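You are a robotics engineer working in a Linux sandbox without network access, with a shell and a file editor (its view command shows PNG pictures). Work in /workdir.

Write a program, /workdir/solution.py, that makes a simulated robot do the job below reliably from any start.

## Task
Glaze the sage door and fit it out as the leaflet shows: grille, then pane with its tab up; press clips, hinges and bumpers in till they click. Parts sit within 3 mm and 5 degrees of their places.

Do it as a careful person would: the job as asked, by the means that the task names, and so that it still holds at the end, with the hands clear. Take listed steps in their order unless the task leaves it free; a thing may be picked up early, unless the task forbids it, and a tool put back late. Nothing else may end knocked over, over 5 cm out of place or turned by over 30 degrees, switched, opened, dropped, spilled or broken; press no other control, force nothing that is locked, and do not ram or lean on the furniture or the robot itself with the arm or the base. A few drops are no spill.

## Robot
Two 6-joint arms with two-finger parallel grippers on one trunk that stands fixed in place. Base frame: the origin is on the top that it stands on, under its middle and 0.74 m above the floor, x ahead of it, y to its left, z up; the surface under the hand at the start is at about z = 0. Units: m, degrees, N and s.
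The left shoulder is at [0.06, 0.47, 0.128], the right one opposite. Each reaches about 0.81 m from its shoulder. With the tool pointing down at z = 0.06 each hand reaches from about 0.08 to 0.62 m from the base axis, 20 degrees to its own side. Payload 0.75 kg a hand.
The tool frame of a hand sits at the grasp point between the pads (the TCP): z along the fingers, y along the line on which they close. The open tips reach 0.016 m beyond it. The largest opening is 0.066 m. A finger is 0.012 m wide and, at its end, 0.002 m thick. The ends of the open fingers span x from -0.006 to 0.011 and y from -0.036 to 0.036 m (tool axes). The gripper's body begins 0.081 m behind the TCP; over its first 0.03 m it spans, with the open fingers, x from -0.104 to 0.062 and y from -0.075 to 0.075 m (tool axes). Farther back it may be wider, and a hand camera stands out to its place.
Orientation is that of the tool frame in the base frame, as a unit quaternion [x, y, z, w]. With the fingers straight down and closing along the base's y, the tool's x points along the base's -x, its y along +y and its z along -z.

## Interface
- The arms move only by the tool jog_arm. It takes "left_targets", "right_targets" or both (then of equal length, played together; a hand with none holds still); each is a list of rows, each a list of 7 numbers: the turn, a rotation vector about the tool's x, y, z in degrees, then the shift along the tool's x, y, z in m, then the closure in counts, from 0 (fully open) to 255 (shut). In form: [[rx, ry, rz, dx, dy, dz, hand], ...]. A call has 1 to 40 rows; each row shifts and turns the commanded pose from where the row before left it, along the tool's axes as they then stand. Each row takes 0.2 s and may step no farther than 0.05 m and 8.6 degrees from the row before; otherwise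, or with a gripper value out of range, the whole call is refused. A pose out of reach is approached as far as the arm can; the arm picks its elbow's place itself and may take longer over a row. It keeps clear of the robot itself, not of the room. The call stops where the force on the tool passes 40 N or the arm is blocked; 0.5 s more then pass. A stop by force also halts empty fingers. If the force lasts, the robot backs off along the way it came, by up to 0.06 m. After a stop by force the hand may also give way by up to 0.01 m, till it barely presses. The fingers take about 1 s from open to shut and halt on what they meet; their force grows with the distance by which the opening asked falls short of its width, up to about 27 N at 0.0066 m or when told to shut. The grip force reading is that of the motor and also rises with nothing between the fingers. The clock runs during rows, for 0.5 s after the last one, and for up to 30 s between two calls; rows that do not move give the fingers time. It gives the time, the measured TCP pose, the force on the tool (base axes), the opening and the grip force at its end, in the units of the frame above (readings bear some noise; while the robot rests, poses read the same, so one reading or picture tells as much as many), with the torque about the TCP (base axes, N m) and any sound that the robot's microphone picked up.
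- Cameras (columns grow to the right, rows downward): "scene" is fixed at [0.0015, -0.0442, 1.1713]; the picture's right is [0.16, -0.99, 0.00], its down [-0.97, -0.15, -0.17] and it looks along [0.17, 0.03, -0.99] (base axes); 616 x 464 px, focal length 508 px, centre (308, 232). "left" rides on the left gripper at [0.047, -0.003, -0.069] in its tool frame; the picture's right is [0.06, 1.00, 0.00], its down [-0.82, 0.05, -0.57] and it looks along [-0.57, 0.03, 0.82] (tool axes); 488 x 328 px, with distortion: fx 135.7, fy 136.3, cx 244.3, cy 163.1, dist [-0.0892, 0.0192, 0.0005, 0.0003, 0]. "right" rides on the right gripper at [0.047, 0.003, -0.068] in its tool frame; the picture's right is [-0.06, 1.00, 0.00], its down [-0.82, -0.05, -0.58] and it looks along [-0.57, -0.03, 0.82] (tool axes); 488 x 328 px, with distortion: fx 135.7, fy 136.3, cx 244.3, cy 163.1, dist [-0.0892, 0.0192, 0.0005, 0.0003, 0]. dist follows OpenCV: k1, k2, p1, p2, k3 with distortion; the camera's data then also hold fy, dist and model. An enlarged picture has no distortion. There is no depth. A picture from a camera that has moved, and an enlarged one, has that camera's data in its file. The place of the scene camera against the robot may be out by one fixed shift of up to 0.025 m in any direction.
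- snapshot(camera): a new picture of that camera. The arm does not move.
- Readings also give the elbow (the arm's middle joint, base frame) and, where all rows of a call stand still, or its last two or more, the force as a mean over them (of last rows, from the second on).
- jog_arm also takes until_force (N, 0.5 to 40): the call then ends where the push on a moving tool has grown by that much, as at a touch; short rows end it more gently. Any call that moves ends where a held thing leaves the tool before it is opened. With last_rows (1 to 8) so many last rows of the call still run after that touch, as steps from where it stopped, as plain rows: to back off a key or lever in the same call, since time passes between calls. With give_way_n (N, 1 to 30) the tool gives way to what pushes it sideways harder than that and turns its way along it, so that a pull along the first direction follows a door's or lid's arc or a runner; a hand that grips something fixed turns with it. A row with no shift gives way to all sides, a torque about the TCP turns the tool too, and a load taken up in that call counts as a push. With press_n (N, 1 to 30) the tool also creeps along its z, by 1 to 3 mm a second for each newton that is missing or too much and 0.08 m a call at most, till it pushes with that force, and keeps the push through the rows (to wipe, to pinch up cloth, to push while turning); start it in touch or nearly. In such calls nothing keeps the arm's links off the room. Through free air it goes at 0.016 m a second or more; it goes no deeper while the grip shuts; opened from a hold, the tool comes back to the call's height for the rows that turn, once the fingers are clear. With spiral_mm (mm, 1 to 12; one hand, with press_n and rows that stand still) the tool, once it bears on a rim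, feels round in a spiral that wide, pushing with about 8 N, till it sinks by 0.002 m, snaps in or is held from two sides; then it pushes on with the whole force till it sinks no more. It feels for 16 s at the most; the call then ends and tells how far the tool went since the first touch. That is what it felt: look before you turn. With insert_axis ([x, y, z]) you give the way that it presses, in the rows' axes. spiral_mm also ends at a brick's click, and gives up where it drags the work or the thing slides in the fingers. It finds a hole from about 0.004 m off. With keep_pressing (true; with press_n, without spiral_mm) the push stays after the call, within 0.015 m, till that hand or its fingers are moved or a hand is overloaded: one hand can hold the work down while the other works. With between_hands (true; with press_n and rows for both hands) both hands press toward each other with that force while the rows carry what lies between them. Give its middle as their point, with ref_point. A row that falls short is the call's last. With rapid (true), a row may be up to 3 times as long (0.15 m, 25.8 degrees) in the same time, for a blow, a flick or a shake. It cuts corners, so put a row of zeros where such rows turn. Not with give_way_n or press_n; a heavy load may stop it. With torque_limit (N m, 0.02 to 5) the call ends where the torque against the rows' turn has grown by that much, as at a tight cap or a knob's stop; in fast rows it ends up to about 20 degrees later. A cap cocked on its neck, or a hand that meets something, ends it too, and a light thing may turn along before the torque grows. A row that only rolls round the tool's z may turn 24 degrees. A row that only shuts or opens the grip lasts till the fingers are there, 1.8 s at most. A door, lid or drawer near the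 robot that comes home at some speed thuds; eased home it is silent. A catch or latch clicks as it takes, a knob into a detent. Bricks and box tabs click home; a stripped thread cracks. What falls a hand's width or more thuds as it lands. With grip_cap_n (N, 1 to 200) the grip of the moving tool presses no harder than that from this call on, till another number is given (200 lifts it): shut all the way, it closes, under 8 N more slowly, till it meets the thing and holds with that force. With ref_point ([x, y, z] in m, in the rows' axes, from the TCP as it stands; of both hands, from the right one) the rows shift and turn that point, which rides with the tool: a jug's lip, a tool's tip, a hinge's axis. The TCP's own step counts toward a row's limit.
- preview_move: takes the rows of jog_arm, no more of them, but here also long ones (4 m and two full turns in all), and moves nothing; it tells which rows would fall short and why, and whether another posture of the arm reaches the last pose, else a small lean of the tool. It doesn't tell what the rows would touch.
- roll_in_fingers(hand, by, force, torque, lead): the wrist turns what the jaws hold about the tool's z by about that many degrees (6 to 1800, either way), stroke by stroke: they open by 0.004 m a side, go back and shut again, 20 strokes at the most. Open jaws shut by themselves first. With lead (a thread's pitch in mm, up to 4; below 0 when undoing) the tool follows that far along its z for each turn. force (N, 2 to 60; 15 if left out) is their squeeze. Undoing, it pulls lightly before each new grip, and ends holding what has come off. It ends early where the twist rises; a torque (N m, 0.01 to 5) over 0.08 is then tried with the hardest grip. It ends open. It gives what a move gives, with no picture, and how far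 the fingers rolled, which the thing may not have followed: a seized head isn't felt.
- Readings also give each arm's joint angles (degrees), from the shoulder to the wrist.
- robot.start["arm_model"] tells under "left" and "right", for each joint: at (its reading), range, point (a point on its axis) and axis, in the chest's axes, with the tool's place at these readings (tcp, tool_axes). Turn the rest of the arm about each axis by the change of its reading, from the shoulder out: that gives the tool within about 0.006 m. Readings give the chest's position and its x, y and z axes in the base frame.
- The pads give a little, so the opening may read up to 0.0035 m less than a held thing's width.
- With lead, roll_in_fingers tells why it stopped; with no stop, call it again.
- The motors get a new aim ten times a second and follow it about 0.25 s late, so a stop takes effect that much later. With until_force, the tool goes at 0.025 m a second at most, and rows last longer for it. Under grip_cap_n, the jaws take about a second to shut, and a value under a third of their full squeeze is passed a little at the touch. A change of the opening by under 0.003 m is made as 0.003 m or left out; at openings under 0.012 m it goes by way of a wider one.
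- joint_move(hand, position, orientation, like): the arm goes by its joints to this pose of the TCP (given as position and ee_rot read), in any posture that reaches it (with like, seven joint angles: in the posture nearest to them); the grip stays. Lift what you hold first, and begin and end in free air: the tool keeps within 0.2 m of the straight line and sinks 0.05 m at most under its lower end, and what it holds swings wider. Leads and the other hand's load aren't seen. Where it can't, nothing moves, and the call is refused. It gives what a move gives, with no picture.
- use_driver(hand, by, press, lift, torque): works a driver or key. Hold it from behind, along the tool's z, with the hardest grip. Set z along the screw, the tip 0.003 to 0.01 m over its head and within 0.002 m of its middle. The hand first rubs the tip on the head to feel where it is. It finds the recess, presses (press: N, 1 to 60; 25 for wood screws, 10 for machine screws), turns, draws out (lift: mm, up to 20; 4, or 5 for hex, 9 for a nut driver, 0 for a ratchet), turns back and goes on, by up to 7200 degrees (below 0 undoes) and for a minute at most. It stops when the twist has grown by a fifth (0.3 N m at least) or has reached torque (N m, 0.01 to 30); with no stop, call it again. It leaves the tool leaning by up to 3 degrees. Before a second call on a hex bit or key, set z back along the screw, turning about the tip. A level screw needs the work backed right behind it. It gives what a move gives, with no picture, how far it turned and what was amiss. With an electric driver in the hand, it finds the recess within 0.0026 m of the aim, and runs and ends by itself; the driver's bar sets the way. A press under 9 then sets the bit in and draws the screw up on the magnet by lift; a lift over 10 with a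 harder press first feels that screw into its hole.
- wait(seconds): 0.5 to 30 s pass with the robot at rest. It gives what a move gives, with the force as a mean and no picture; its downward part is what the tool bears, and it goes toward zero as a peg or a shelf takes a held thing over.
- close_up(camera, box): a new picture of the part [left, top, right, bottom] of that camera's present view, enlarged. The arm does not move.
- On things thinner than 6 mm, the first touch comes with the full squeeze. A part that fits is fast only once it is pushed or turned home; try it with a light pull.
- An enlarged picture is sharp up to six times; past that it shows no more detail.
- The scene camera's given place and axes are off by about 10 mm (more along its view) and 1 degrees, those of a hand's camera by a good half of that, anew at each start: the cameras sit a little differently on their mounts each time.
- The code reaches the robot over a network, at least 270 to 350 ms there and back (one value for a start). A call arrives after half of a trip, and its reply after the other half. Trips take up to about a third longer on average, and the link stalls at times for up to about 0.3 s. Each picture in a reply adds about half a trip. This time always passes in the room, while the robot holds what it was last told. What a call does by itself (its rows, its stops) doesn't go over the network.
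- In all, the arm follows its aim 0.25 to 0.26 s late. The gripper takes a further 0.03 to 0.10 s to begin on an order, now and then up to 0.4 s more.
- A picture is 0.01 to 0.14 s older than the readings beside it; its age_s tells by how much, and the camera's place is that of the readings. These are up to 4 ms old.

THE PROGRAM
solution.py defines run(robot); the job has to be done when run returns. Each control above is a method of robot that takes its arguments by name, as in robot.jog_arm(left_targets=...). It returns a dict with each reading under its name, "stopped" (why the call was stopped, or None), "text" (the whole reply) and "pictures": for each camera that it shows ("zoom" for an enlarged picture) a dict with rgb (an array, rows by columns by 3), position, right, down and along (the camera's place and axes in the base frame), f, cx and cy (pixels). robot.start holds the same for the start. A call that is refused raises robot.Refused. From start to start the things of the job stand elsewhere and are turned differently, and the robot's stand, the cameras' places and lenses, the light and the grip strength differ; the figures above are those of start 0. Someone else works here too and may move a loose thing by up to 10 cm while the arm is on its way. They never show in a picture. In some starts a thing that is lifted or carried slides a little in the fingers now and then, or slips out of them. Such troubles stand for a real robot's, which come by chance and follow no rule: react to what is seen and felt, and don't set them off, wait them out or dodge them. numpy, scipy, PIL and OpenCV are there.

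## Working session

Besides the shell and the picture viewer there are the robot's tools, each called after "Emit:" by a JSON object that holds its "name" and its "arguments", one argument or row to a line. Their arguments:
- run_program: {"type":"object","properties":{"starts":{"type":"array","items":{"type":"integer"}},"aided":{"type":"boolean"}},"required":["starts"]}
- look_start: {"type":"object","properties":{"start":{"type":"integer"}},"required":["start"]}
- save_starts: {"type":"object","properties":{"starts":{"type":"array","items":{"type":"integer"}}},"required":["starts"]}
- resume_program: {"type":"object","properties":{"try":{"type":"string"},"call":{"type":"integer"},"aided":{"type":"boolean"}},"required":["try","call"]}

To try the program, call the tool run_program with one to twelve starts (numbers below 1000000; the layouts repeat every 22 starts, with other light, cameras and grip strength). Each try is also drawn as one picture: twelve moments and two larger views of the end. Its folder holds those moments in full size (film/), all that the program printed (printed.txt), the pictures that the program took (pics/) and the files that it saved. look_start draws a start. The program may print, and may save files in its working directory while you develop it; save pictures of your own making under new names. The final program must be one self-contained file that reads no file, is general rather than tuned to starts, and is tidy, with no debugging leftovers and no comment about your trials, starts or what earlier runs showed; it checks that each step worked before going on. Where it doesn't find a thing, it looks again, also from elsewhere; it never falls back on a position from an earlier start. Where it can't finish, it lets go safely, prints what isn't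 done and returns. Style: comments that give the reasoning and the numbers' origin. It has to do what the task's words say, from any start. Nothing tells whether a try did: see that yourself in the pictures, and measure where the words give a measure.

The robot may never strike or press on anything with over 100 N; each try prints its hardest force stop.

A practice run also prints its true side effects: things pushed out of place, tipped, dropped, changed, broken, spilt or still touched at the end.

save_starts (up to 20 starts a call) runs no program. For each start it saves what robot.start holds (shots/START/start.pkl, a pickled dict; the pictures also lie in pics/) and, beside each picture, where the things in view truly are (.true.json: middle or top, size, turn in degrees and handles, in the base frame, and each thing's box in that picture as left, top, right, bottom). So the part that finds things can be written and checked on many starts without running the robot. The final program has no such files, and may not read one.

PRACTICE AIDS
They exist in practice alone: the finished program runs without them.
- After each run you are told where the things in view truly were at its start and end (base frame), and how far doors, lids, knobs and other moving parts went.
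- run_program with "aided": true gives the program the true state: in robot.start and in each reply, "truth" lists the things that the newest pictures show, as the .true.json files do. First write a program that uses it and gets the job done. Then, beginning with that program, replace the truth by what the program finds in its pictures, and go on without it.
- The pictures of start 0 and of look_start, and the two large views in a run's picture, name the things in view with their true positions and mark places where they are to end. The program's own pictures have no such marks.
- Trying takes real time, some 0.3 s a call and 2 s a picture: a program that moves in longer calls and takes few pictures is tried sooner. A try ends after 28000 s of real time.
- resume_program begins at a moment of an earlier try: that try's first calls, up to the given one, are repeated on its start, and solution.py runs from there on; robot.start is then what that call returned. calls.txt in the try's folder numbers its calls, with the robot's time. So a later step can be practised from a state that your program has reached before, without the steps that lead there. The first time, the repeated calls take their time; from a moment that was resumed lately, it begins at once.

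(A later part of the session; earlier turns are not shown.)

```bash
cd /workdir; cat src/k_hands.py src/j_plan.py
```

```text
# ---------------------------------------------------------------- handling a part

def likeliest(misses):
    """Where to try next for a hole that is expected at the origin, give or take 0.9 mm, and
    takes a stem from about 0.7 mm off, after these misses. Moves scatter by 0.5 mm."""
    grid = np.mgrid[-20:21, -20:21].transpose(1, 2, 0) * 0.0002
    chance = np.exp(-0.5 * (grid ** 2).sum(2) / 0.0009 ** 2)
    for miss in misses:
        chance *= 1 - 0.95 * np.exp(-(np.linalg.norm(grid - miss, axis=2) / 0.0007) ** 4)
    chance = cv2.GaussianBlur(chance, (0, 0), 3)
    return np.r_[grid[np.unravel_index(chance.argmax(), chance.shape)], 0]


class Carry:
    """One leg of a part's way: an arm picks it up, and puts it down or into its seat."""

    def __init__(self, cell, part, hold):
        self.cell, self.part, self.kind = cell, part, part.kind
        self.arm, self.grip, self.T = hold.arm, hold.grip, hold.T
        self.held = None                # the part's pose in the tool frame

    def approach(self):
        """Brings the open fingers round the part, looking at it on the way."""
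        arm, kind, grip = self.cell.use(self.arm), self.kind, self.grip
        arm.grip(grip.opening, now=False)
        arm.travel(arm.backed(self.T @ grip.pose, 0.07))
        for mm, degrees, back in ((4, 4, 0.03), (1.5, 2, 0.012)):
            view = self.cell.view_of(arm, kind, self.T)
            # One view shows a hinge's pitch worse than the two views in which it was found.
            fit = improve([view], kind, self.T, mm, 0.1 if kind is hinge else degrees)
            say('  approach', arm.robot.n, fit.merit, fit.share, D6(self.T, fit.T)); keep(view, kind.name + '_ap', T=fit.T)   #dev
            if fit.merit < 0.55 * kind.good or fit.share < 0.35:
                raise Trouble(f"the {kind.name} isn't where it was")
            self.T = kind.at_rest(fit.T, like=self.T)
            arm.move(arm.backed(self.T @ grip.pose, back), 0.012)
        hand = self.T @ grip.pose
        for _ in range(3):
            arm.move(up(0.003) @ hand, 0.004, touching=True)
            high, miss = arm.lower(hand), norm(apply(hand, TIP) - apply(arm.pose, TIP))
            say('  round it', arm.robot.n, D6(hand, arm.pose), arm.force)   #dev
            if miss < 0.002 or high > 0.005:
                break
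        if miss > 0.003:
            self.part.failed.append(hand)
            raise Trouble(f"something keeps the fingers from the {kind.name}")

    def gripping(self):
        """Whether the opening suits the grip. The pads give, so it reads up to 3.5 mm short."""
        return self.arm.width > 0.002 if self.grip.makeshift else -0.004 < self.arm.width - self.grip.width < 0.002

    def pick(self):
        arm, kind, grip = self.arm, self.kind, self.grip
        self.approach()
        arm.grip(0)
        say('  gripped', arm.robot.n, arm.width * 1e3, D6(self.T @ grip.pose, arm.pose))   #dev
        if not self.gripping():
            self.part.failed.append(self.T @ grip.pose)
            raise Trouble(f"the fingers closed to {1000 * arm.width:.0f} mm on the {kind.name}")
        # The fingers centre the part and square it to themselves.
        x = step_between(self.T, arm.pose @ inv(grip.pose))
        self.held = inv(stepped(np.eye(4), x * [1, 0, 1, 0, 1, 0] * (not grip.makeshift)) @ grip.pose)
        arm.load = apply(self.held, kind.body.points[::5])
        self.cell.room.boxes[self.part] = []
        start = arm.pose
        if kind in FITTINGS and self.cell.room.gap(apply(up(0.012) @ start, arm.load), only=["door"]) < 0:
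            start = shift(unit(start[:3, 2] * [-1, -1, 0]) * 0.02 + 0.002 * Z) @ start      # out from under the door
            arm.move(start, 0.005, touching=True)
        if arm.move(up(0.03) @ start, 0.008, touching=True):
            raise Trouble(f"the {kind.name} didn't come up")
        arm.doubt += 3 * (kind in GLAZING)              # their weight takes the arm down by some 5 mm
        self.look_at_hold()

    def look_at_hold(self):
        """Finds how the part sits in the fingers. It can slide and turn only between their faces.
        Small turns of a round part show poorly, so it counts as unturned unless it has clearly slid."""
        arm, kind = self.arm, self.kind
        if not self.gripping():
            raise Trouble(f"the {kind.name} has slipped")
        if self.grip.makeshift:
            return
        T = arm.pose @ self.held
        view = arm.look(apply(T, kind.middle), max(0.02, 0.9 * kind.radius))
        pivot = shift(apply(inv(self.held), TIP - 0.003 * Z))
        fit = max((refine([view], kind, T @ pivot @ turn(Y, pitch) @ inv(pivot), (3, 0.4, 3), (0.5, 4, 0.5))
                   for pitch in sorted(range(-18, 19, 3), key=abs)), key=lambda fit: fit.share)
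        say('  in hand', arm.robot.n, fit.merit, fit.share, D6(T, fit.T), 'w', arm.width * 1e3)   #dev
        if kind.round:
            unturned = refine([view], kind, T, (3, 0.4, 3), 0.01)
            say('    unturned', unturned.merit, unturned.share, D6(T, unturned.T))   #dev
            if norm(step_between(T, unturned.T)[:3]) < 0.0016 and unturned.share > 0.5:
                fit = unturned
        keep(view, kind.name + '_ih', T=fit.T)   #dev
        if fit.share < 0.45:
            raise Trouble(f"the {kind.name} isn't in the fingers as it was")
        self.held = inv(arm.pose) @ fit.T
        arm.load = apply(self.held, kind.body.points[::5])

    def release(self):
        """Opens the fingers and draws them back."""
        arm = self.arm
        if self.held is not None:
            self.cell.record(self.part, arm.pose @ self.held)
        arm.grip(self.grip.opening)
        self.held, arm.load = None, arm.load[:0]
        arm.move(arm.backed(arm.pose, 0.04), 0.008, touching=True)
        arm.doubt += 3 * (self.kind in GLAZING)

    def put_down(self, T):
        arm = self.arm
        arm.travel(up(0.02) @ T @ inv(self.held))
        self.look_at_hold()
        arm.move(up(0.006) @ T @ inv(self.held), 0.008)
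        arm.lower(up(-0.001) @ T @ inv(self.held))
        say('  put', arm.robot.n, D6(T, arm.pose @ self.held))   #dev
        self.release()

    def locate(self, T):
        """The seat at T as this arm sees it from here, for the door has some play in its jig."""
        arm, cell = self.arm, self.cell
        views = [arm.look(box=(64, 0, 424, 242))] + [arm.look(T[:3, 3], 0.8 * self.kind.radius) for _ in range(self.kind in FITTINGS)]
        for view in views:
            cell.hide_parts(view, self.part)
            view.hidden |= self.kind.shape.mask(view, arm.pose @ self.held, 3)
        fit = fit_edges(views, door_face, cell.door, spread((1.5, 1.5, 0.7), (0.2, 0.2, 0.4)), (4, 3, 2, 1.5, 1))
        seen = fit.T @ inv(cell.door) @ T
        say('  door', arm.robot.n, fit.share, fit.count, (seen[:3, 3] - T[:3, 3]) * 1e3)   #dev
        if self.kind in FITTINGS:       # its own holes, enlarged, count for more than the rest
            near = DOOR_FACE[np.linalg.norm(DOOR_FACE[:, :3] - apply(inv(cell.door), T[:3, 3]), axis=1) < 0.6 * self.kind.radius - 0.002 * self.kind.round]
            hole = fit_edges(views[1:], lambda eye: near, fit.T, spread((1, 1, 0.01), 0.001), (8, 5, 3, 2, 1.5))
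            if hole.share > 0.6 and hole.count > 7:
                seen = hole.T @ inv(cell.door) @ T
            say('  hole', hole.share, hole.count, (seen[:3, 3] - T[:3, 3]) * 1e3); keep(views[1], 'door', T=hole.T)   #dev
        return seen if fit.share > 0.5 else T

    def height(self, T):
        return float((self.arm.pose @ self.held)[2, 3] - T[2, 3])

    def line_up(self, T):
        """Brings the part over the mouth of its seat. Returns the seat as seen from near there."""
        arm, kind = self.arm, self.kind
        hand = up(kind.entry + 0.02) @ T @ inv(self.held)
        # First a little aside, so that the part doesn't hide its hole from the camera.
        aside = shift(unit(hand[:3, 0] * [-1, -1, 0]) * (kind in FITTINGS) * min(0.025, 2 * kind.radius)) @ hand
        arm.travel(aside if arm.margin(arm.aim(aside)) > 0 else hand)
        self.look_at_hold()
        T = self.locate(T)
        arm.move(up(kind.entry + 0.008) @ T @ inv(self.held), 0.008)
        arm.move(up(kind.entry + 0.004) @ T @ inv(self.held), 0.004)
        say('  lined up', arm.robot.n, D6(T, arm.pose @ self.held))   #dev
        return T

    def peck(self, T):
        """Lowers a fitting lightly into its hole. If it lands on the rim, it is lifted and tried a
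        little aside: dragging it would turn it in the fingers."""
        arm, entry, misses = self.arm, self.kind.entry, []
        for attempt in range(7):
            hand = shift(likeliest(misses)) @ T @ inv(self.held)
            if attempt:
                arm.follow(arm.line_to(up(0.005) @ arm.pose, 0.003) + [arm.aim(up(entry + 0.004) @ hand)] * 2, touching=True)
            arm.lower(up(entry - 0.0035) @ hand)
            end = apply(arm.pose @ self.held, -entry * Z) - T[:3, 3]
            say('  peck', arm.robot.n, end * 1e3, D6(T, arm.pose @ self.held)[3:], arm.force, arm.heard)   #dev
            if end[2] < -0.0015 and arm.force[2] < 4.5:
                # The catch stops it about 2 mm short of home.
                arm.lower(up(-self.height(T)) @ arm.pose)
                say('  down', arm.robot.n, D6(T, arm.pose @ self.held), arm.force)   #dev
                return self.height(T) < 0.0045 and norm(step_between(T, arm.pose @ self.held)[:2]) < 0.002
            if end[2] < 0.0015:
                misses.append(end[:2])
        return False

    def lay_in(self, T):
        """Lowers the grille or the pane into the rebate, and feels round if an edge lands on the rim."""
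        self.arm.lower(up(-0.002) @ T @ inv(self.held), 0.003)
        say('  laid', self.arm.robot.n, D6(T, self.arm.pose @ self.held))   #dev
        if self.height(T) > 0.0015:
            self.arm.feel_round()
            say('  felt', self.arm.robot.n, D6(T, self.arm.pose @ self.held))   #dev
        return self.height(T) < 0.0015

    def insert(self, T):
        for _ in range(4):
            seen, self.arm.heard = self.line_up(T), ""
            if self.peck(seen) if self.kind in FITTINGS else self.lay_in(seen):
                say('  in', self.arm.robot.n, D6(seen, self.arm.pose @ self.held))   #dev
                self.part.clicked = "snap" in self.arm.heard
                return self.release()
            self.arm.move(up(0.02) @ self.arm.pose, 0.005, touching=True)
        raise Trouble(f"the {self.kind.name} doesn't go into its place")

    def break_off(self):
        """Takes a part that is still held back to where it came from, and gets the hand clear."""
        arm = self.arm
        if self.held is not None:
            arm.move(up(0.01) @ arm.pose, 0.005, touching=True)
            if arm.width > 0.002 or self.gripping():
                hand = self.T @ inv(self.held)
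                arm.travel(up(0.02) @ hand)
                arm.lower(hand, 0.003)
        self.release()


# ---------------------------------------------------------------- planning
# A part that lies the wrong way up, or out of reach of the arm that serves its seat, is put down
# on the door on its way and taken afresh. Costs rise by about 1 for each thing that makes a hold
# somewhat less sure.

RELAY_COST = 4.0
OVER_CLUTTER = 0.036                    # the pegs and blocks of the fittings' board are 28 mm high
STILE_SPOTS = [(-0.097, y, 0.0) for y in (-0.095, 0.075)]
PANE_SPOTS = [(x, y, -0.001) for x in (-0.035, 0.035) for y in (-0.076, 0.076)]


class Hold:
    """An arm with a grip on a part at pose T."""

    def __init__(self, cost, arm, grip, T):
        self.cost, self.arm, self.grip, self.T = cost, arm, grip, T


def stretch_cost(q):
    """With the elbow bent by less than 50 degrees, friction leaves the tool's height ever less sure."""
    return (max(0, 50 - np.degrees(q[2])) / 15) ** 2


def leg(here, there):
    """The cost of the best pair of holds with the same arm and grip, and that pair."""
    pairs = [(here[key].cost + there[key].cost, here[key], there[key]) for key in here if key in there]
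    return min(pairs, key=lambda pair: pair[0], default=(np.inf, None, None))


class Planner:
    """Chooses how to take a part on its next leg."""

    def __init__(self, cell, part):
        self.cell, self.part, self.kind = cell, part, part.kind
        self.start = self.holds(part.T, self.kind.grips, part.failed)
        if min((hold.cost for hold in self.start.values()), default=np.inf) > 2.5:
            self.start.update(self.makeshift_holds())

    def room_cost(self, hand, grip, floor):
        """What the nearness of other things adds to a hold's cost."""
        body, fingers = apply(hand, BODY), apply(hand, finger_shape(grip.opening))
        low = fingers[:, 2].min()
        if body[:, 2].min() < OVER_CLUTTER or (self.kind in FITTINGS and low < floor + 0.0002):
            return np.inf
        fingers[:, 2] = np.maximum(fingers[:, 2], low + 0.003)      # what it lies on is not in the way
        body, fingers = (1000 * self.cell.room.gap(points, [self.part]) for points in (body, fingers))
        return np.inf if body < 5 or fingers < 0.5 else max(0, 14 - body) / 5 + max(0, 3 - fingers)

    def reach_cost(self, arm, hand):
        """What the nearness of a joint's limit adds, there, on the approach and overhead."""
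        q = arm.joints_for(hand)
        if arm.margin(q) < 0:
            return np.inf
        to_read = inv(arm.deviation(q)[0])
        margin = min(arm.margin(arm.joints_for(to_read @ T))
                     for T in (hand, hand @ shift(0, 0, -0.04), shift(0, 0, 0.03) @ hand))
        return np.inf if margin < 2 else max(0, 12 - margin) / 5 + stretch_cost(arm.joints_for(to_read @ hand))

    def holds(self, T, grips, failed=(), spin=True):
        """The best hold on the part at pose T for each arm and each of these grips."""
        T = self.kind.at_rest(T)
        floor, found = self.kind.lowest(T), {}
        spun = np.array([T @ turn(Z, degrees) for degrees in range(0, 360, self.kind.symmetry if spin else 360)])
        for grip in grips:
            hands = spun @ grip.pose
            tilts = np.degrees(np.arccos(np.clip(-hands[:, 2, 2], -1, 1)))
            rolls = np.degrees(np.arcsin(np.clip(abs(hands[:, 2, 1]), 0, 1)))
            for k in np.flatnonzero((tilts < 72) & (rolls < 32)):
                cost = grip.cost + (tilts[k] / 40) ** 2 + (rolls[k] / 12) ** 2
                cost += sum(6 * likeness_of_holds(hands[k], other) for other in failed)
                room = None
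                for arm in self.cell.arms:
                    best = found[arm, grip].cost if (arm, grip) in found else np.inf
                    total = cost + self.reach_cost(arm, hands[k]) if cost < best else np.inf
                    if total < best:
                        room = self.room_cost(hands[k], grip, floor) if room is None else room
                        if total + room < best:
                            found[arm, grip] = Hold(total + room, arm, grip, spun[k])
        return found

    def makeshift_holds(self):
        """Each arm's best holds at any angle, for a part that is hemmed in or hardly in reach.
        How it then sits in the fingers is unsure, so these only take it to a better place."""
        T, grips = self.kind.at_rest(self.part.T), []
        for (point, play), yaw, tilt, side in itertools.product(self.kind.handles, range(0, 360, 15),
                                                                range(-60, 61, 10), (-1, 0, 1)):
            over = inv(T) @ shift(apply(T, point)) @ turn(Z, yaw)
            if self.kind.round:         # by its sides or by its ends, in the fingers' middle or near their edge
                hand = over @ reaching((0, 0, 0), tilt, 0.0035) @ shift(0.003 * side, 0, 0)
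                skew = 45 - abs(degrees_between(abs(hand[:3, 1]), Z) - 45)
            else:                       # a hinge's arm, only by its sides, level or askew
                hand = over @ turn(X, 20 * side) @ reaching((0, 0, 0), tilt, 0.0035)
                skew = degrees_between(abs(hand[:3, 1]), Y)
            if self.kind.round or skew < 32:
                grips.append(Grip(hand, 0, play, 1.5 + abs(side) / 2 + (skew / 20) ** 2))
        holds = sorted(self.holds(T, grips, self.part.failed, spin=False).values(), key=lambda hold: hold.cost)
        return {(arm, hold.grip): hold for arm in self.cell.arms for hold in [h for h in holds if h.arm is arm][:3]}

    def relays(self, spots):
        """Poses in which the part can lie at these spots of the door. On the narrow stile it lies
        crosswise, so that it can only roll along it."""
        poses = []
        for spot in spots:
            for pitch in self.kind.relays:
                for yaw in [0] if pitch == 0 else (0, 180) if spot in STILE_SPOTS else range(0, 360, 45):
                    T = turn(Z, yaw) @ turn(Y, pitch) @ shift(-self.kind.middle)
                    poses.append(self.cell.door @ shift(spot) @ shift(0, 0, -self.kind.lowest(T)) @ T)
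        others = [part for part in self.cell.parts if part is not self.part and part.kind in FITTINGS]
        return [T for T in poses if self.cell.room.gap(apply(T, self.kind.body.points), only=others) > 0.012]

    def aside(self):
        """The holds that take the part onto the stile."""
        grips = {grip for _, grip in self.start}
        legs = [leg(self.start, self.holds(T, grips)) for T in self.relays(STILE_SPOTS)]
        return min(legs, key=lambda item: item[0], default=leg({}, {}))

    def toward(self, T):
        """The first leg of the best way to the seat at T, and whether it ends there."""
        goal, makeshift = self.holds(T, self.kind.grips), [grip for _, grip in self.start if grip.makeshift]
        best = (*leg(self.start, goal), True)
        if self.start and best[0] > RELAY_COST + 1:
            poses = self.relays(PANE_SPOTS + STILE_SPOTS * self.kind.round)
            relays = [self.holds(R, self.kind.grips) for R in poses]
            direct = [leg(relay, goal)[0] for relay in relays]
            for R, relay, rest in zip(poses, relays, direct):
                rest = min(rest, *[leg(relay, other)[0] + RELAY_COST + more for other, more in zip(relays, direct)])
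                cost, *pair = leg(self.start, {**relay, **self.holds(R, makeshift)})
                best = min(best, (cost + RELAY_COST + rest, *pair, False), key=lambda item: item[0])
        return best


def likeness_of_holds(A, B):
    """1 for two tool poses whose fingers come down in the same places, falling to 0."""
    return np.exp(-(np.degrees(np.arccos(min(1, abs(A[:3, 1] @ B[:3, 1])))) / 35) ** 2 - (degrees_between(A[:3, 2], B[:3, 2]) / 50) ** 2)
```

```bash
cd /workdir; cat src/h_parts.py src/i_stock.py
```

```text
# ---------------------------------------------------------------- the parts and how to hold them

HEAD = np.array([0, 0, 0.0045])         # the middle of a clip's or a bumper's head


class Grip:
    """A way to hold a part: the tool's pose in the part's frame, the width that the fingers close
    on, and the play that they leave on either side when open. A makeshift grip has no set width."""

    def __init__(self, T, width, play, cost=0.0):
        self.pose, self.width, self.opening, self.cost = T, width, width + 2 * play, cost
        self.makeshift = width == 0


def reaching(point, lean, past, yaw=0):
    """Fingers that close along y and lean about it, with their tips this far past a point."""
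    return hand_pose(point, yaw, lean) @ shift(0, 0, past)


def round_grips(head, stem):
    """Grips on a head 9 mm high, in every lean, with the fingertips (10 mm wide) kept off
    its far face; and, for a head that is hemmed in, on the stem."""
    grips = []
    for lean in range(-175, 181, 5):
        along, across = np.cos(np.radians(lean)), abs(np.sin(np.radians(lean)))
        back = max(0, 0.0025 * abs(along) + 0.005 * across - 0.0037)
        grips.append(Grip(reaching(HEAD + np.sign(along) * back * Z, lean, 0.0025), head, 0.006))
        if abs(lean) >= 90 and lean % 15 == 0:
            fingers = apply(reaching((0, 0, 0), lean, 0.002), finger_shape(0))
            back = fingers[abs(fingers[:, 0]) < head / 2 + 0.001, 2].max() + 0.001
            grips.append(Grip(reaching((0, 0, -back), lean, 0.002), stem, 0.005, cost=4))
    return grips


class Kind:
    """A kind of part.

    shape: what is fitted in pictures; body: what takes up room. rests: the pitch and roll at
    which it comes to lie; relays: the pitches at which it may be put down on its way. symmetry:
    the turn about z after which it looks the same. tint: its colour test, and core the radius
    of a disc that this fills however it lies. level: the usual height of its middle. entry: how
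    far it goes into its seat. good: the merit of a fit that proves it is there. handles: points
    for makeshift grips, each with the play round it."""

    def __init__(self, name, shape, grips, rests, relays, level, entry, good,
                 symmetry=360, tint=None, core=0.0, lean=7, body=None, handles=()):
        self.name, self.shape, self.body, self.grips = name, shape, body or shape, grips
        self.rests, self.relays, self.level, self.entry, self.good = rests, relays, level, entry, good
        self.symmetry, self.tint, self.core, self.lean, self.handles = symmetry, tint, core, lean, handles
        self.round = all(solid[2] for solid in shape.solids)
        self.middle = (shape.points.min(0) + shape.points.max(0)) / 2
        self.radius = float(np.linalg.norm(shape.points - self.middle, axis=1).max())
        self.boxes = [np.c_[centre - half, centre + half] for centre, half, *_ in self.body.solids]

    def attitudes(self, pitch, roll=0):
        yaws = range(0, self.symmetry, 10) if not self.round else range(0, 360, 20) if pitch % 180 else [0]
        return [turn(Z, yaw) @ turn(Y, pitch) @ turn(X, roll) for yaw in yaws]

    def at_rest(self, T, like=None):
        """A round part's pitch shows poorly in pictures, so one near a rest is taken to be in it.
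        Its spin is free: its y is made level, or near that of another pose."""
        if not self.round:
            return T
        pitch = degrees_between(T[:3, 2], Z)
        rest = min((rest[0] for rest in self.rests), key=lambda rest: abs(rest - pitch))
        pitch = rest if abs(rest - pitch) < 5.5 else pitch
        R = turn(Z, heading(T[:3, 2]) if pitch % 180 else 0) @ turn(Y, pitch)
        if like is not None:
            R = R @ pose(rot(Z * angle_about(R[:3, 2], R[:3, 1], like[:3, 1])))
        return shift(apply(T, HEAD)) @ R @ shift(-HEAD)

    def lowest(self, T):
        return float(apply(T, self.body.points)[:, 2].min())


# The grille is held by its middle bar, the pane by its tab, a hinge by its arm right over the cup.
grille = Kind("grille", GRILLE, [Grip(reaching((0, 0, -0.004), lean, 0.004), 0.014, 0.010) for lean in range(-35, 36, 5)],
              rests=[(0, 0)], relays=[], level=0.025, entry=0.013, good=0.6, symmetry=180, lean=(2, 2, 5))
pane = Kind("pane", TAB, [Grip(reaching((0, 0, 0.013), lean, 0.005), 0.0016, 0.010) for lean in range(-35, 36, 5)],
            rests=[(0, 0)], relays=[], level=0.038, entry=0.005, good=0.6, symmetry=180, lean=(2, 2, 7),
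            tint=blueness, core=0.017, body=PANE)
clip = Kind("clip", CLIP, round_grips(0.024, 0.0052), rests=[(0, 0), (41, 0), (93, 0), (155, 0), (180, 0)],
            relays=[0, 90], level=0.013, entry=0.0085, good=0.55, symmetry=15, tint=whiteness, core=0.008,
            handles=[((0, 0, 0.003), 0.018)])
bumper = Kind("bumper", BUMPER, round_grips(0.013, 0.0044), rests=[(92, 0), (180, 0), (0, 0)],
              relays=[90], level=0.013, entry=0.007, good=0.45, symmetry=15, tint=blackness, core=0.005,
              handles=[((0, 0, 0.002), 0.013)])
hinge = Kind("hinge", HINGE, [Grip(reaching((0.003, 0, 0.014), lean, 0.004, yaw), 0.0162, 0.008, yaw / 180)
                              for lean in range(-50, 51, 5) for yaw in (0, 180)],
             rests=[(18, 0), (4, 0), (18, 18), (18, -18)], relays=[21], level=0.018, entry=0.0107, good=0.5,
             handles=[((x, 0, 0.014), 0.017) for x in (0.015, 0.033, 0.05)])
GLAZING, FITTINGS = [grille, pane], [clip, hinge, bumper]


class Part:
    """A part, where it was last seen."""

    def __init__(self, kind, T):
        self.kind, self.T = kind, T
        self.seat, self.clicked = None, False
        self.failed = []                # tool poses in which the fingers did not get it

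    @property
    def middle(self):
        return apply(self.T, self.kind.middle)


class Seat:
    """A part's place in the door's frame."""

    def __init__(self, kind, x=0.0, y=0.0, z=0.0, yaw=0):
        self.kind, self.T = kind, shift(x, y, z) @ turn(Z, yaw)
        self.part = None


def seats():
    """In the leaflet's order. The hinges' arms point away from the window."""
    return ([Seat(grille, z=-0.005, yaw=90), Seat(pane, z=-0.001, yaw=90)]
            + [Seat(kind, *hole) for kind, holes in zip(FITTINGS, (CLIP_HOLES, CUP_HOLES, BUMPER_HOLES)) for hole in holes])


# ---------------------------------------------------------------- taking stock

# Spots to look at from high up. Each look takes in a square of 0.25 m; together, all the arms reach.
STATIONS = [np.array([x, y, 0.01]) for x in (0.10, 0.28, 0.46) for y in np.arange(-0.6, 0.7, 0.18)]


def fused(a, b):
    """The pose that best suits two fits from different postures, which agree to about 1 mm."""
    weights = [np.linalg.inv(4 * np.linalg.inv(fit.information + np.diag(1 / spread(20, 30) ** 2))
                             + np.diag(spread(0.7, 1) ** 2)) for fit in (a, b)]
    return stepped(a.T, np.linalg.solve(sum(weights), weights[1] @ step_between(a.T, b.T)))


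class Stock(Cell):
    """The cell with what is known of the parts in it."""

    def __init__(self, robot):
        super().__init__(robot)
        self.seats, self.parts = seats(), []
        self.lost = np.zeros(3)         # where a search is to begin: mostly where a part last went missing

    def record(self, part, T):
        part.T = T
        if part not in self.parts:
            self.parts.append(part)
        self.room.put(part, T, part.kind.boxes)

    def forget(self, part):
        if part in self.parts:
            self.lost = part.middle
            self.parts.remove(part)
            del self.room.boxes[part]

    def missing(self, kind):
        return sum(seat.kind is kind for seat in self.seats) - sum(part.kind is kind for part in self.parts)

    def over_door(self, spot, half=DOOR_HALF):
        return bool((abs(apply(inv(self.door), spot)[:2]) < half).all())

    def arm_for(self, spot):
        """The nearer arm, with some preference for one that is out already."""
        return min(self.arms, key=lambda arm: norm(spot - arm.shoulder) - 0.06 * (not self.parked(arm)))

    def view_of(self, arm, kind, T, half=None):
        """A close picture of a part at about pose T."""
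        middle = apply(T, kind.middle)
        view = arm.look(middle, half or max(0.025, 1.1 * kind.radius))
        if kind in FITTINGS:
            self.mask_door(view, middle[2] > DOOR_TOP - DOOR_THICK)
        return view

    def mask_door(self, view, raised):
        """For what lies on the door, marks the grille behind it; for what lies lower, masks the door."""
        glazed = self.seats[0].part
        if not raised:
            hide_door(view, self.door, [SLAB] if glazed else FRAME)
            view.glass = view.glass & False
        elif glazed:
            view.bars = GRILLE.mask(view, glazed.T, 2) > 0
            view.glass = (view.outline(GRILLE.points, glazed.T) > view.hidden) & ~view.bars

    def hide_parts(self, view, but=None):
        for part in self.parts:
            if part is not but and part.kind is not grille:
                view.hidden |= part.kind.shape.mask(view, part.T, 2)

    def look_closely(self, kind, T, distance, swing, tilt):
        """A close picture of a part at about pose T by the nearer arm, or else by the other."""
        at = apply(T, kind.middle)
        for arm in sorted(self.arms, key=lambda arm: arm is not self.arm_for(at)):
            try:
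                self.look_from(arm, at, distance + 0.4 * kind.radius, heading(at - arm.shoulder) + swing, tilt)
                return self.view_of(arm, kind, T, max(0.035, 1.2 * kind.radius))
            except OutOfReach:
                continue
        return None

    def examine(self, part):
        """Looks closely from two sides, and records the part if it is there, or else forgets it.
        One that is expected at the spot needs less proof than a new one."""
        kind, T = part.kind, part.T
        good = kind.good * (0.7 if part in self.parts else 1)
        views, fits = [], []
        for how, reach in (((0.09, 0, 0), 0.015), ((0.06, 80, 15), 0.008)):
            view = self.look_closely(kind, T, *how)
            if view is None:
                return self.forget(part)
            fit = identify(view, kind, apply(T, kind.middle), reach)
            say('  examine', kind.name, view.arm.robot.n, fit.merit, fit.share, P6(fit.T)); keep(view, kind.name + '_ex', T=fit.T)   #dev
            if not views and fit.merit < 0.55 * kind.good:
                return self.forget(part)
            views, fits, T = views + [view], fits + [fit], fit.T
        # Each look's answer is put to the other look.
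        pairs = [(fit, improve([view], kind, fit.T, 3, 5, 2)) for fit, view in zip(fits, views[::-1])]
        a, b = max(pairs, key=lambda pair: pair[0].merit + pair[1].merit)
        T = fused(a, b)
        say('  examined', kind.name, [(round(p.merit, 2), round(q.merit, 2)) for p, q in pairs], P6(T))   #dev
        if (a.merit + b.merit) / 2 < good or not self.plausible(kind, apply(T, kind.middle), part):
            return self.forget(part)
        self.record(part, T)
        return True

    def plausible(self, kind, spot, but=None):
        """Whether a part that isn't yet known could be at this spot."""
        rivals = [part for part in self.parts if part is not but and (part.kind in FITTINGS) == (kind in FITTINGS)]
        return (self.room.gap(spot, only=["pole", "arms' feet", "leaflet"]) > 0.002
                and self.room.gap(spot, only=rivals) > 0.003)

    def scan(self, at, kinds, swing=0, tilt=-5, distance=0.27):
        """Fits to all that looks like these kinds round a spot, on the table or on the door."""
        arm = self.arm_for(at)
        try:
            self.look_from(arm, at, distance, heading(at - arm.shoulder) + swing, tilt)
        except OutOfReach:
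            return []
        view, found = arm.look(at, 0.125 + 0.03 * (kinds[0] in GLAZING)), []
        self.hide_parts(view)
        for raised in (True, False) if self.over_door(at, np.add(DOOR_HALF, 0.12)) else (False,):
            self.mask_door(view, raised)
            keep(view, 'scan', at=at) if raised or not self.over_door(at, np.add(DOOR_HALF, 0.12)) else 0   #dev
            for kind in kinds:
                def wanted(spot):
                    return self.plausible(kind, spot) and (self.over_door(spot) if raised else self.room.gap(spot, only=["door"]) > 0.002)
                centre = np.r_[at[:2], kind.level + raised * (0.03 if kind in GLAZING else 0.044)]
                found += [(kind, fit) for fit in sightings(view, kind, centre, 0.14, wanted)]
        say('scan', arm.robot.n, at, [(k.name, round(f.merit, 2), *(f.T[:3, 3] * 1e3).round().astype(int).tolist()) for k, f in found if f.merit > .3])   #dev
        return found

    def follow_up(self, leads, least):
        """Examines the leads that have this share of a good merit, hinges first as they have
        bits that look like the smaller parts. Returns the others."""
        for kind, fit in sorted(leads, key=lambda lead: -lead[1].merit - 0.2 * (lead[0] is hinge)):
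            if fit.merit >= least * kind.good and self.missing(kind) and self.plausible(kind, apply(fit.T, kind.middle)):
                self.examine(Part(kind, fit.T))
        return [(kind, fit) for kind, fit in leads if fit.merit < least * kind.good]

    def find(self, kinds, near):
        """Searches outward from a spot till all parts of these kinds are known."""
        if not any(map(self.missing, kinds)):
            return
        stations = sorted([near] + [at for at in STATIONS if self.room.gap(at, only=["arms' feet"]) > -0.03],
                          key=lambda at: norm(at - near))
        walls = [(apply(self.door, (x, y, -0.03)), heading((x, y, 0))) for x in (-0.05, 0.05) for y in (-0.08, 0.08)]
        for reach, swing in ((0.48, 0), (0.48, 110), (2, -70), (2, 180)):
            leads = []
            looks = [(at, swing) for at in stations if norm(at - near) < reach]
            looks += [(at, yaw - heading(at - self.arm_for(at).shoulder), 15, 0.12) for at, yaw in walls if not self.seats[0].part]
            for at, *how in looks:
                wanted = [kind for kind in kinds if self.missing(kind)]
                if not wanted:
                    return
                leads += self.follow_up(self.scan(at, wanted, *how), 1.0)
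            self.follow_up(leads, 0.65)
        for kind in kinds:
            if self.missing(kind):
                raise DeadEnd(f"a {kind.name} is nowhere to be seen")
```

```bash
cd /workdir; cat src/e_arm.py
```

```text
# ---------------------------------------------------------------- the arms

JOINTS = [0, 1, 3, 4, 5, 6]             # the third of the seven reported joints is a dummy
FRICTION = np.radians([0.12, 0.54, 0.45, 0.17, 0.20, 0.17])     # how far each joint trails its command
STIFFNESS = np.array([50, 300, 260, 12, 42, 12])                 # N m a radian, from pushes on the door
# The robot keeps clear of its own body: preview_move refuses a waist outside these angles
# (above 0 is toward the other arm) and an elbow folded further than this.
WAIST, ELBOW = np.radians([-64, 76.5]), np.radians(149)
OPEN = 0.066
OVER_LOOSE = 0.06                       # nothing that lies about is higher than the pane's tab, 51 mm
# The cameras' stated mounts, averaged over many pictures.
MOUNTS = {"left": pose(rot(np.radians([-28.10, -26.49, 83.61])), (0.04703, -0.00283, -0.06853)),
          "right": pose(rot(np.radians([-26.88, -28.57, 90.19])), (0.04703, 0.00283, -0.06853))}
# One finger's outline as its camera sees it, with y counted from the gripping face.
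FINGER = np.array([(0.0163, 0.0197, -0.0242), (0.0085, 0.0015, 0.0158), (0.0085, 0, 0.0158),
                   (-0.0015, 0, 0.0158), (-0.0156, 0.0040, -0.0242)])
# What makes an arm's readings wrong, with standard deviations: six joint zeros, four joints'
# sag per N m, the shift and the lean of its foot, and the shift and the turn of its camera.
ERRORS = np.r_[np.radians([1, 1, 1, 2.5, 2.5, 2.5]), np.radians([0.1, 0.15, 0.4, 0.4]),
               0.006, 0.006, 0.002, np.radians([0.4, 0.4]), spread(7, 0.6)]


def hand_pose(tip, yaw, tilt=0.0):
    """The tool with its fingertips at tip. At yaw 0 the camera is on the robot's side of the
    fingers; a tilt above 0 lowers the camera and points the fingers away from it."""
    return shift(tip) @ turn(Z, yaw) @ pose(DOWN) @ turn(Y, -tilt) @ shift(-TIP)


def finger_outline(width, side):
    return (FINGER + [0, width / 2, 0]) * [1, side, 1]


class Arm:
    """One arm: its kinematics, the model of its errors, its moves and its camera.

    "Read" poses are those that the robot reports and obeys; all others are true poses."""

    def __init__(self, robot, side, room):
        self.robot, self.side, self.room = robot, side, room
        model, chest = robot.start["arm_model"][side], np.array(robot.start["chest position"])
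        self.zero = np.radians(model["at"])[JOINTS]
        self.limits = np.radians(model["range"])[JOINTS]
        self.limits[0], self.limits[2, 1] = WAIST, ELBOW
        self.axes = np.array([unit(model["axis"][k]) for k in JOINTS])
        self.points = np.array(model["point"])[JOINTS] + chest
        self.home = pose(rot(rotvec(np.array(model["tool_axes"]).T)), model["tcp"] + chest)
        self.shoulder = self.points[1]
        self.errors = np.zeros(len(ERRORS))
        self.pairs = []                 # the tool's pose as a picture implies it, with its place as read
        self.bias = np.zeros(6)         # by how much these differ, in base axes and in tool axes
        self.balances = [np.ones(3)]    # white balances found on the door
        self.closure = 0
        self.heard = ""
        self.load = np.zeros((0, 3))    # points on what the hand holds, in the tool frame
        self.note(robot.start)
        self.command = self.read        # the pose that the motors have been told, as far as known
        self.doubt = 1.0                # its variance, as a share of one move's scatter

    # Kinematics.

    def chain(self, q):
        """The tool's pose, and each joint's axis and place, at joint angles q."""
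        R, p, axes, points = np.eye(3), np.zeros(3), [], []
        for axis, point, angle in zip(self.axes, self.points, q - self.zero):
            axes.append(R @ axis)
            points.append(R @ point + p)
            R = R @ rot(axis * angle)
            p = points[-1] - R @ point
        return pose(R, p) @ self.home, np.array(axes), np.array(points)

    def joints_for(self, T):
        """Joint angles for a read pose, elbow up and wrist bent down; None if it is too far."""
        a, G = self.axes, T @ inv(self.home)
        upper, fore = self.points[2] - self.shoulder, self.points[4] - self.points[2]
        wrist = apply(G, self.points[4]) - self.shoulder
        cosine = (wrist @ wrist - upper @ upper - fore @ fore) / (2 * norm(upper) * norm(fore))
        if cosine > 0.999:
            return None
        waist = angle_about(a[0], upper + fore, wrist)
        bend = angle_about(a[2], upper, fore)
        elbow = np.sign(bend) * np.arccos(max(cosine, -1)) - bend
        lift = angle_about(a[1], upper + rot(a[2] * elbow) @ fore, rot(-a[0] * waist) @ wrist)
        rest = (rot(a[0] * waist) @ rot(a[1] * lift) @ rot(a[2] * elbow)).T @ G[:3, :3]
        bend = angle_about(a[4], a[3], a[5])
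        pitch = np.sign(bend) * np.arccos(np.clip(a[3] @ rest @ a[5], -1, 1)) - bend
        roll = angle_about(a[3], rot(a[4] * pitch) @ a[5], rest @ a[5])
        spin = angle_about(a[5], a[4], (rot(a[3] * roll) @ rot(a[4] * pitch)).T @ rest @ a[4])
        return wrapped(self.zero + [waist, lift, elbow, roll, pitch, spin])

    def margin(self, q):
        """Degrees left to the nearest joint limit, or to a nearly stretched elbow or straight wrist."""
        if q is None:
            return -99.0
        left = np.degrees(np.minimum(q - self.limits[:, 0], self.limits[:, 1] - q))
        return float(min(left.min(), np.degrees(q[2]) - 14, np.degrees(q[4]) - 12))

    # From readings to the truth and back.

    def deviation(self, q):
        """The motion from the read to the true tool at q, and what each error adds to it, as
        a shift of the origin and a turn."""
        tool, axes, points = self.chain(q)
        # Rough masses (kg) of upper arm, forearm and hand, for the torque that bends each joint.
        loads = [(1, (points[1] + points[2]) / 2, 0.8), (3, (points[2] + points[4]) / 2, 0.75),
                 (4, (points[4] + tool[:3, 3]) / 2, 0.75)]
        torque = np.array([sum(-9.8 * mass * axes[k] @ cross(centre - points[k], Z)
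                               for last, centre, mass in loads if last >= k) for k in range(1, 5)])
        e = self.errors
        foot = shift(self.shoulder + e[10:13]) @ pose(rot([e[13], e[14], 0])) @ shift(-self.shoulder)
        bent, axes, points = self.chain(q + e[:6] + np.r_[0, e[6:10] * torque, 0])
        joints = np.c_[np.cross(points, axes), axes].T
        leans = np.array([np.r_[cross(self.shoulder, axis), axis] for axis in (X, Y)]).T
        return foot @ bent @ inv(tool), np.c_[joints, joints[:, 1:5] * torque, np.eye(6)[:, :3], leans]

    def mount(self):
        stated = MOUNTS[self.side]
        return pose(rot(self.errors[18:]) @ stated[:3, :3], stated[:3, 3] + self.errors[15:18])

    @property
    def pose(self):
        return self.deviation(self.q)[0] @ self.read

    def aim(self, T):
        """The joint readings at which the tool is truly at T; None if it is too far."""
        q = self.joints_for(T)
        for _ in range(2):
            if q is not None:
                q = self.joints_for(inv(self.deviation(q)[0]) @ T)
        return q

    # Moves.

    def note(self, reply):
        def reading(name):
            return np.array(reply[f"{self.side}_{name}"], float)
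        self.read = pose(quaternion_matrix(reading("ee_rot")), reading("position"))
        self.q = np.radians(reading("joint angles"))[JOINTS]
        self.width, self.fresh = float(reading("width")), True
        self.force = reading("mean force" if f"{self.side}_mean force" in reply else "ft_force")

    def here(self):
        """The joint angles worked out from the read pose, which is finer than their own readings."""
        q = self.joints_for(self.read)
        return self.q if q is None or abs(q - self.q).max() > 0.05 else q

    def jog(self, poses, **options):
        """Commands these read poses, one a row. Returns why it stopped, or None."""
        rows = []
        for a, b in zip([self.command] + poses, poses):
            x = step_between(a, b)
            rows.append([*np.degrees(x[3:]).round(5).tolist(), *x[:3].round(7).tolist(), self.closure])
        for first in range(0, len(rows), 40):
            reply = self.robot.jog_arm(**{f"{self.side}_targets": rows[first:first + 40]}, **options)
            self.note(reply)
            self.heard += reply.get("heard", "")
            if reply["stopped"]:        # a stop puts the command back on the tool
                self.command, self.doubt = self.read, 9.0
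                return reply["stopped"]
        self.command = poses[-1]
        return None

    def follow(self, path, touching=False, **options):
        """Goes through the joint angles in path.

        Each joint is led by its friction while it moves, and then relaxed so that it doesn't
        creep on. Unless the tool may be touching something, what it misses by corrects the
        estimate of the command."""
        steps = np.diff([self.here()] + path, axis=0)
        led = [self.chain(q + FRICTION * np.clip(step / (0.1 * FRICTION), -1, 1))[0] for q, step in zip(path, steps)]
        goal = self.chain(path[-1])[0]
        stopped = self.jog(led + [led[-1], goal], **options)
        if not stopped and not touching:
            self.doubt += max(0, norm(step_between(goal, self.read) / spread(2.5, 1)) ** 2 - 4)
            gain = self.doubt / (self.doubt + 1)
            self.command, self.doubt = blend(goal, self.read, gain), gain + 0.08
        return stopped

    def line_to(self, T, step=0.02, degrees=5.0, start=None):
        """Joint angles along the straight way to T."""
        first, start = (self.here(), self.pose) if start is None else (self.aim(start), start)
        x = step_between(start, T)
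        count = int(max(norm(x[:3]) / step, np.degrees(norm(x[3:])) / degrees)) + 1
        path = [self.aim(blend(start, T, (k + 1) / count)) for k in range(count)]
        if min(map(self.margin, path)) < -2 or abs(np.diff([first] + path, axis=0)).max() > 1:
            raise OutOfReach(f"the {self.side} arm can't reach along that line")
        return path

    def move(self, T, step=0.02, degrees=5.0, **options):
        return self.follow(self.line_to(T, step, degrees), **options)

    def swing_path(self, start, goal, step=0.03):
        """Joint angles along the straight way in joint space, starting and ending gently."""
        share = np.linspace(0, 1, 25)
        tools = [self.chain(start + (goal - start) * s)[0] for s in share]
        steps = [step_between(a, b) for a, b in zip(tools, tools[1:])]
        rows = np.r_[0, np.cumsum([max(norm(x[:3]) / step, np.degrees(norm(x[3:])) / 7) + 1e-6 for x in steps])]
        speeds = np.ones(int(rows[-1]) + 2)
        speeds[[0, -1]] = 0.5
        marks = np.cumsum(speeds) / speeds.sum() * rows[-1]
        return [start + (goal - start) * s for s in np.interp(marks, rows, share)]

    def shape(self):
        return np.vstack([finger_shape(self.width)[::5], BODY, self.load])

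    def clear_at(self, q):
        """Whether hand and load pass over everything loose, and with the forearm well by all else."""
        tool, _, points = self.chain(q)
        hand = apply(self.deviation(q)[0] @ tool, self.shape())
        forearm = np.vstack([np.linspace(points[2], points[4], 6), points[5]])
        return hand[:, 2].min() > OVER_LOOSE and self.room.gap(hand) > 0.015 and self.room.gap(forearm) > 0.045

    def raised(self, T, height):
        """T lifted till hand and load are this high, and drawn in where the arm is too short for that."""
        rise = height - apply(T, self.shape())[:, 2].min()
        if rise <= 0:
            return T
        inward = unit((self.shoulder - T[:3, 3]) * [1, 1, 0])
        for back in np.arange(0, 0.2, 0.01):
            above = shift(rise * Z + back * inward) @ T
            if self.margin(self.aim(above)) > -1:
                return above
        raise OutOfReach(f"the {self.side} arm can't rise there")

    def backed(self, T, distance):
        """T drawn back along the fingers, by less where the arm is too short or too folded for that."""
        for share in (1, 0.8, 0.6, 0.4):
            back = T @ shift(0, 0, -distance * share)
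            if self.margin(self.aim(back)) > 0:
                break
        return back

    def travel(self, T, step=0.03):
        """Goes to T through free air: up, round by the joints and down, no higher than need be."""
        start = self.pose
        hub = self.aim(hand_pose(self.shoulder * [1, 1, 0] + unit([1, -self.shoulder[1], 0]) * 0.3 + 0.2 * Z, 0))
        for height, via in ((0.075, []), (0.11, []), (0.15, []), (0.2, []), (0.15, [hub])):
            up, over = self.raised(start, height), self.raised(T, height)
            rise = [] if up is start else self.line_to(up, 0.02)
            corners = [rise[-1] if rise else self.here(), *via, self.aim(over)]
            swing = [q for a, b in zip(corners, corners[1:]) for q in self.swing_path(a, b, step)]
            if all(self.clear_at(q) for q in swing[:-1]):
                break
        else:
            raise OutOfReach(f"no free way for the {self.side} arm")
        self.doubt += 0.3               # how far the arm sags depends on its posture
        if self.follow(rise + swing + ([] if over is T else self.line_to(T, 0.015, start=over))):
            raise Trouble(f"the {self.side} arm met something on its way")

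    def lower(self, T, step=0.002):
        """Goes down to T, where it may meet something; returns how far above T it ends.

        Friction can leave the tool some millimetres high, so the command goes on by up to 3 mm
        at a time, till the tool is there, no longer follows or bears on something. In free air
        the force reads up to 3.5 N."""
        more, last = 0.0, np.inf
        for _ in range(5):
            stopped = self.move(up(-more) @ T, step, touching=True)
            high = apply(self.pose, TIP)[2] - apply(T, TIP)[2]
            say('    lower', self.robot.n, more * 1e3, high * 1e3, self.force)   #dev
            if stopped or high < 0.001 or high > last - 0.0008 or self.force[2] > 4.5:
                break
            more, last = more + np.clip(high, 0.002, 0.003), high
        return high

    def grip(self, width, now=True, **options):
        """Sets the opening, at once or with the next move."""
        self.closure = int(np.clip(round(255 * (1 - width / OPEN)), 0, 255))
        if now:
            self.jog([self.command], **options)

    def push(self, forces, heard):
        """Pushes straight down with the fingertips, with one force after another till this sound
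        is heard, and lets off again.

        A command straight below the tips would push sideways too, as the arm is far softer that
        way. So each joint is wound up by just the torque that it has to give."""
        q = self.here()
        tool, axes, points = self.chain(q)
        per_newton = -np.cross(axes, apply(tool, TIP) - points)[:, 2] / STIFFNESS
        wound, short = 0.0, -4.0

        def wind(to):
            return [self.chain(q + newtons * per_newton)[0] for newtons in np.linspace(wound, to, 6)[1:]]
        for force in forces:
            ramp = wind(force + short)
            if self.jog(ramp + [ramp[-1]] * 3):
                return heard in self.heard
            wound = force + short
            short = float(np.clip(wound - self.force[2], -8, 6))
            say('  push', force, self.robot.n, self.force, apply(self.pose, TIP) * 1e3, self.heard)   #dev
            if heard in self.heard:
                break
        self.jog(wind(0))
        return heard in self.heard

    def feel_round(self):
        """Lets the robot feel for an opening in a spiral, and takes its push off afterwards: a
        stop on force puts the command back on the tool."""
        self.jog([self.command] * 3, press_n=8, spiral_mm=4, insert_axis=(-self.pose[2, :3]).tolist())
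        self.jog([up(-0.002 * k) @ self.command for k in (1, 2, 3, 4)], until_force=1.5)

    # The camera.

    def look(self, at=None, half=0.05, box=(94, 0, 394, 200)):
        """A picture that spans half to either side of the point at, or else this box of pixels."""
        if at is not None:
            q = apply(inv(self.pose @ self.mount()), at)
            flat = q[:2] / max(q[2], 0.01)
            r2 = min(flat @ flat, 3.0)
            # The lens as stated: 135.7 px, barrel distortion, 488 x 328 px; 6 times is the sharp limit.
            centre = flat * (1 - 0.0892 * r2 + 0.0192 * r2 * r2) * 135.7 + (244.3, 163.1)
            size = np.clip(135.7 * half / max(q[2], 0.01), 27.5, 150) * np.array([488 / 328, 1])
            centre = np.clip(centre, size, (488, 328) - size)
            box = [*(centre - size), *(centre + size)]
        picture = self.robot.close_up(camera=self.side, box=[round(b) for b in box])["pictures"]["zoom"]
        axes = np.array([picture["right"], picture["down"], picture["along"]]).T
        implied = pose(rot(rotvec(axes)), picture["position"]) @ inv(MOUNTS[self.side])
        if self.fresh:
            self.learn_bias(implied)
        self.read, self.fresh = self.unbiased(implied), False     # the arm may have crept since its reading
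        view = View(picture, self.pose @ self.mount(), np.median(self.balances, axis=0))
        view.arm, view.q, view.implied, view.width = self, self.q, implied, self.width
        self.hide_fingers(view)
        return view

    def learn_bias(self, implied):
        """Pictures and readings differ by a fixed 2 mm or so, and by 0.3 mm of creep."""
        self.pairs.append((implied, self.read[:3, 3]))
        effects = np.vstack([np.c_[np.eye(3), T[:3, :3]] for T, _ in self.pairs])
        gaps = np.concatenate([T[:3, 3] - place for T, place in self.pairs])
        weights = np.ones(len(gaps))
        for _ in range(3):
            self.bias = np.linalg.solve(effects.T * weights @ effects + 0.02 * np.eye(6), effects.T * weights @ gaps)
            weights = 1 / (1 + ((gaps - effects @ self.bias) / 0.0005) ** 2)

    def unbiased(self, implied):
        return shift(-self.bias[:3]) @ implied @ shift(-self.bias[3:])

    def hide_fingers(self, view):
        """Masks each finger from its tip to the picture's corner."""
        view.hidden[:] = 0
        tool = view.camera @ inv(self.mount())
        for side in (-1, 1):
            uv = view.pixels(finger_outline(view.width, side), tool)
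            ends = [uv[k] + 9 * (uv[k] - uv[near]) for k, near in ((4, 3), (0, 1))]
            corner = np.vstack([uv, ends[0], ends[0] + ends[1] - uv[2], ends[1]]).round().astype(np.int32)
            cv2.fillPoly(view.hidden, [corner], 1)
            cv2.polylines(view.hidden, [corner], True, 1, 7)
```

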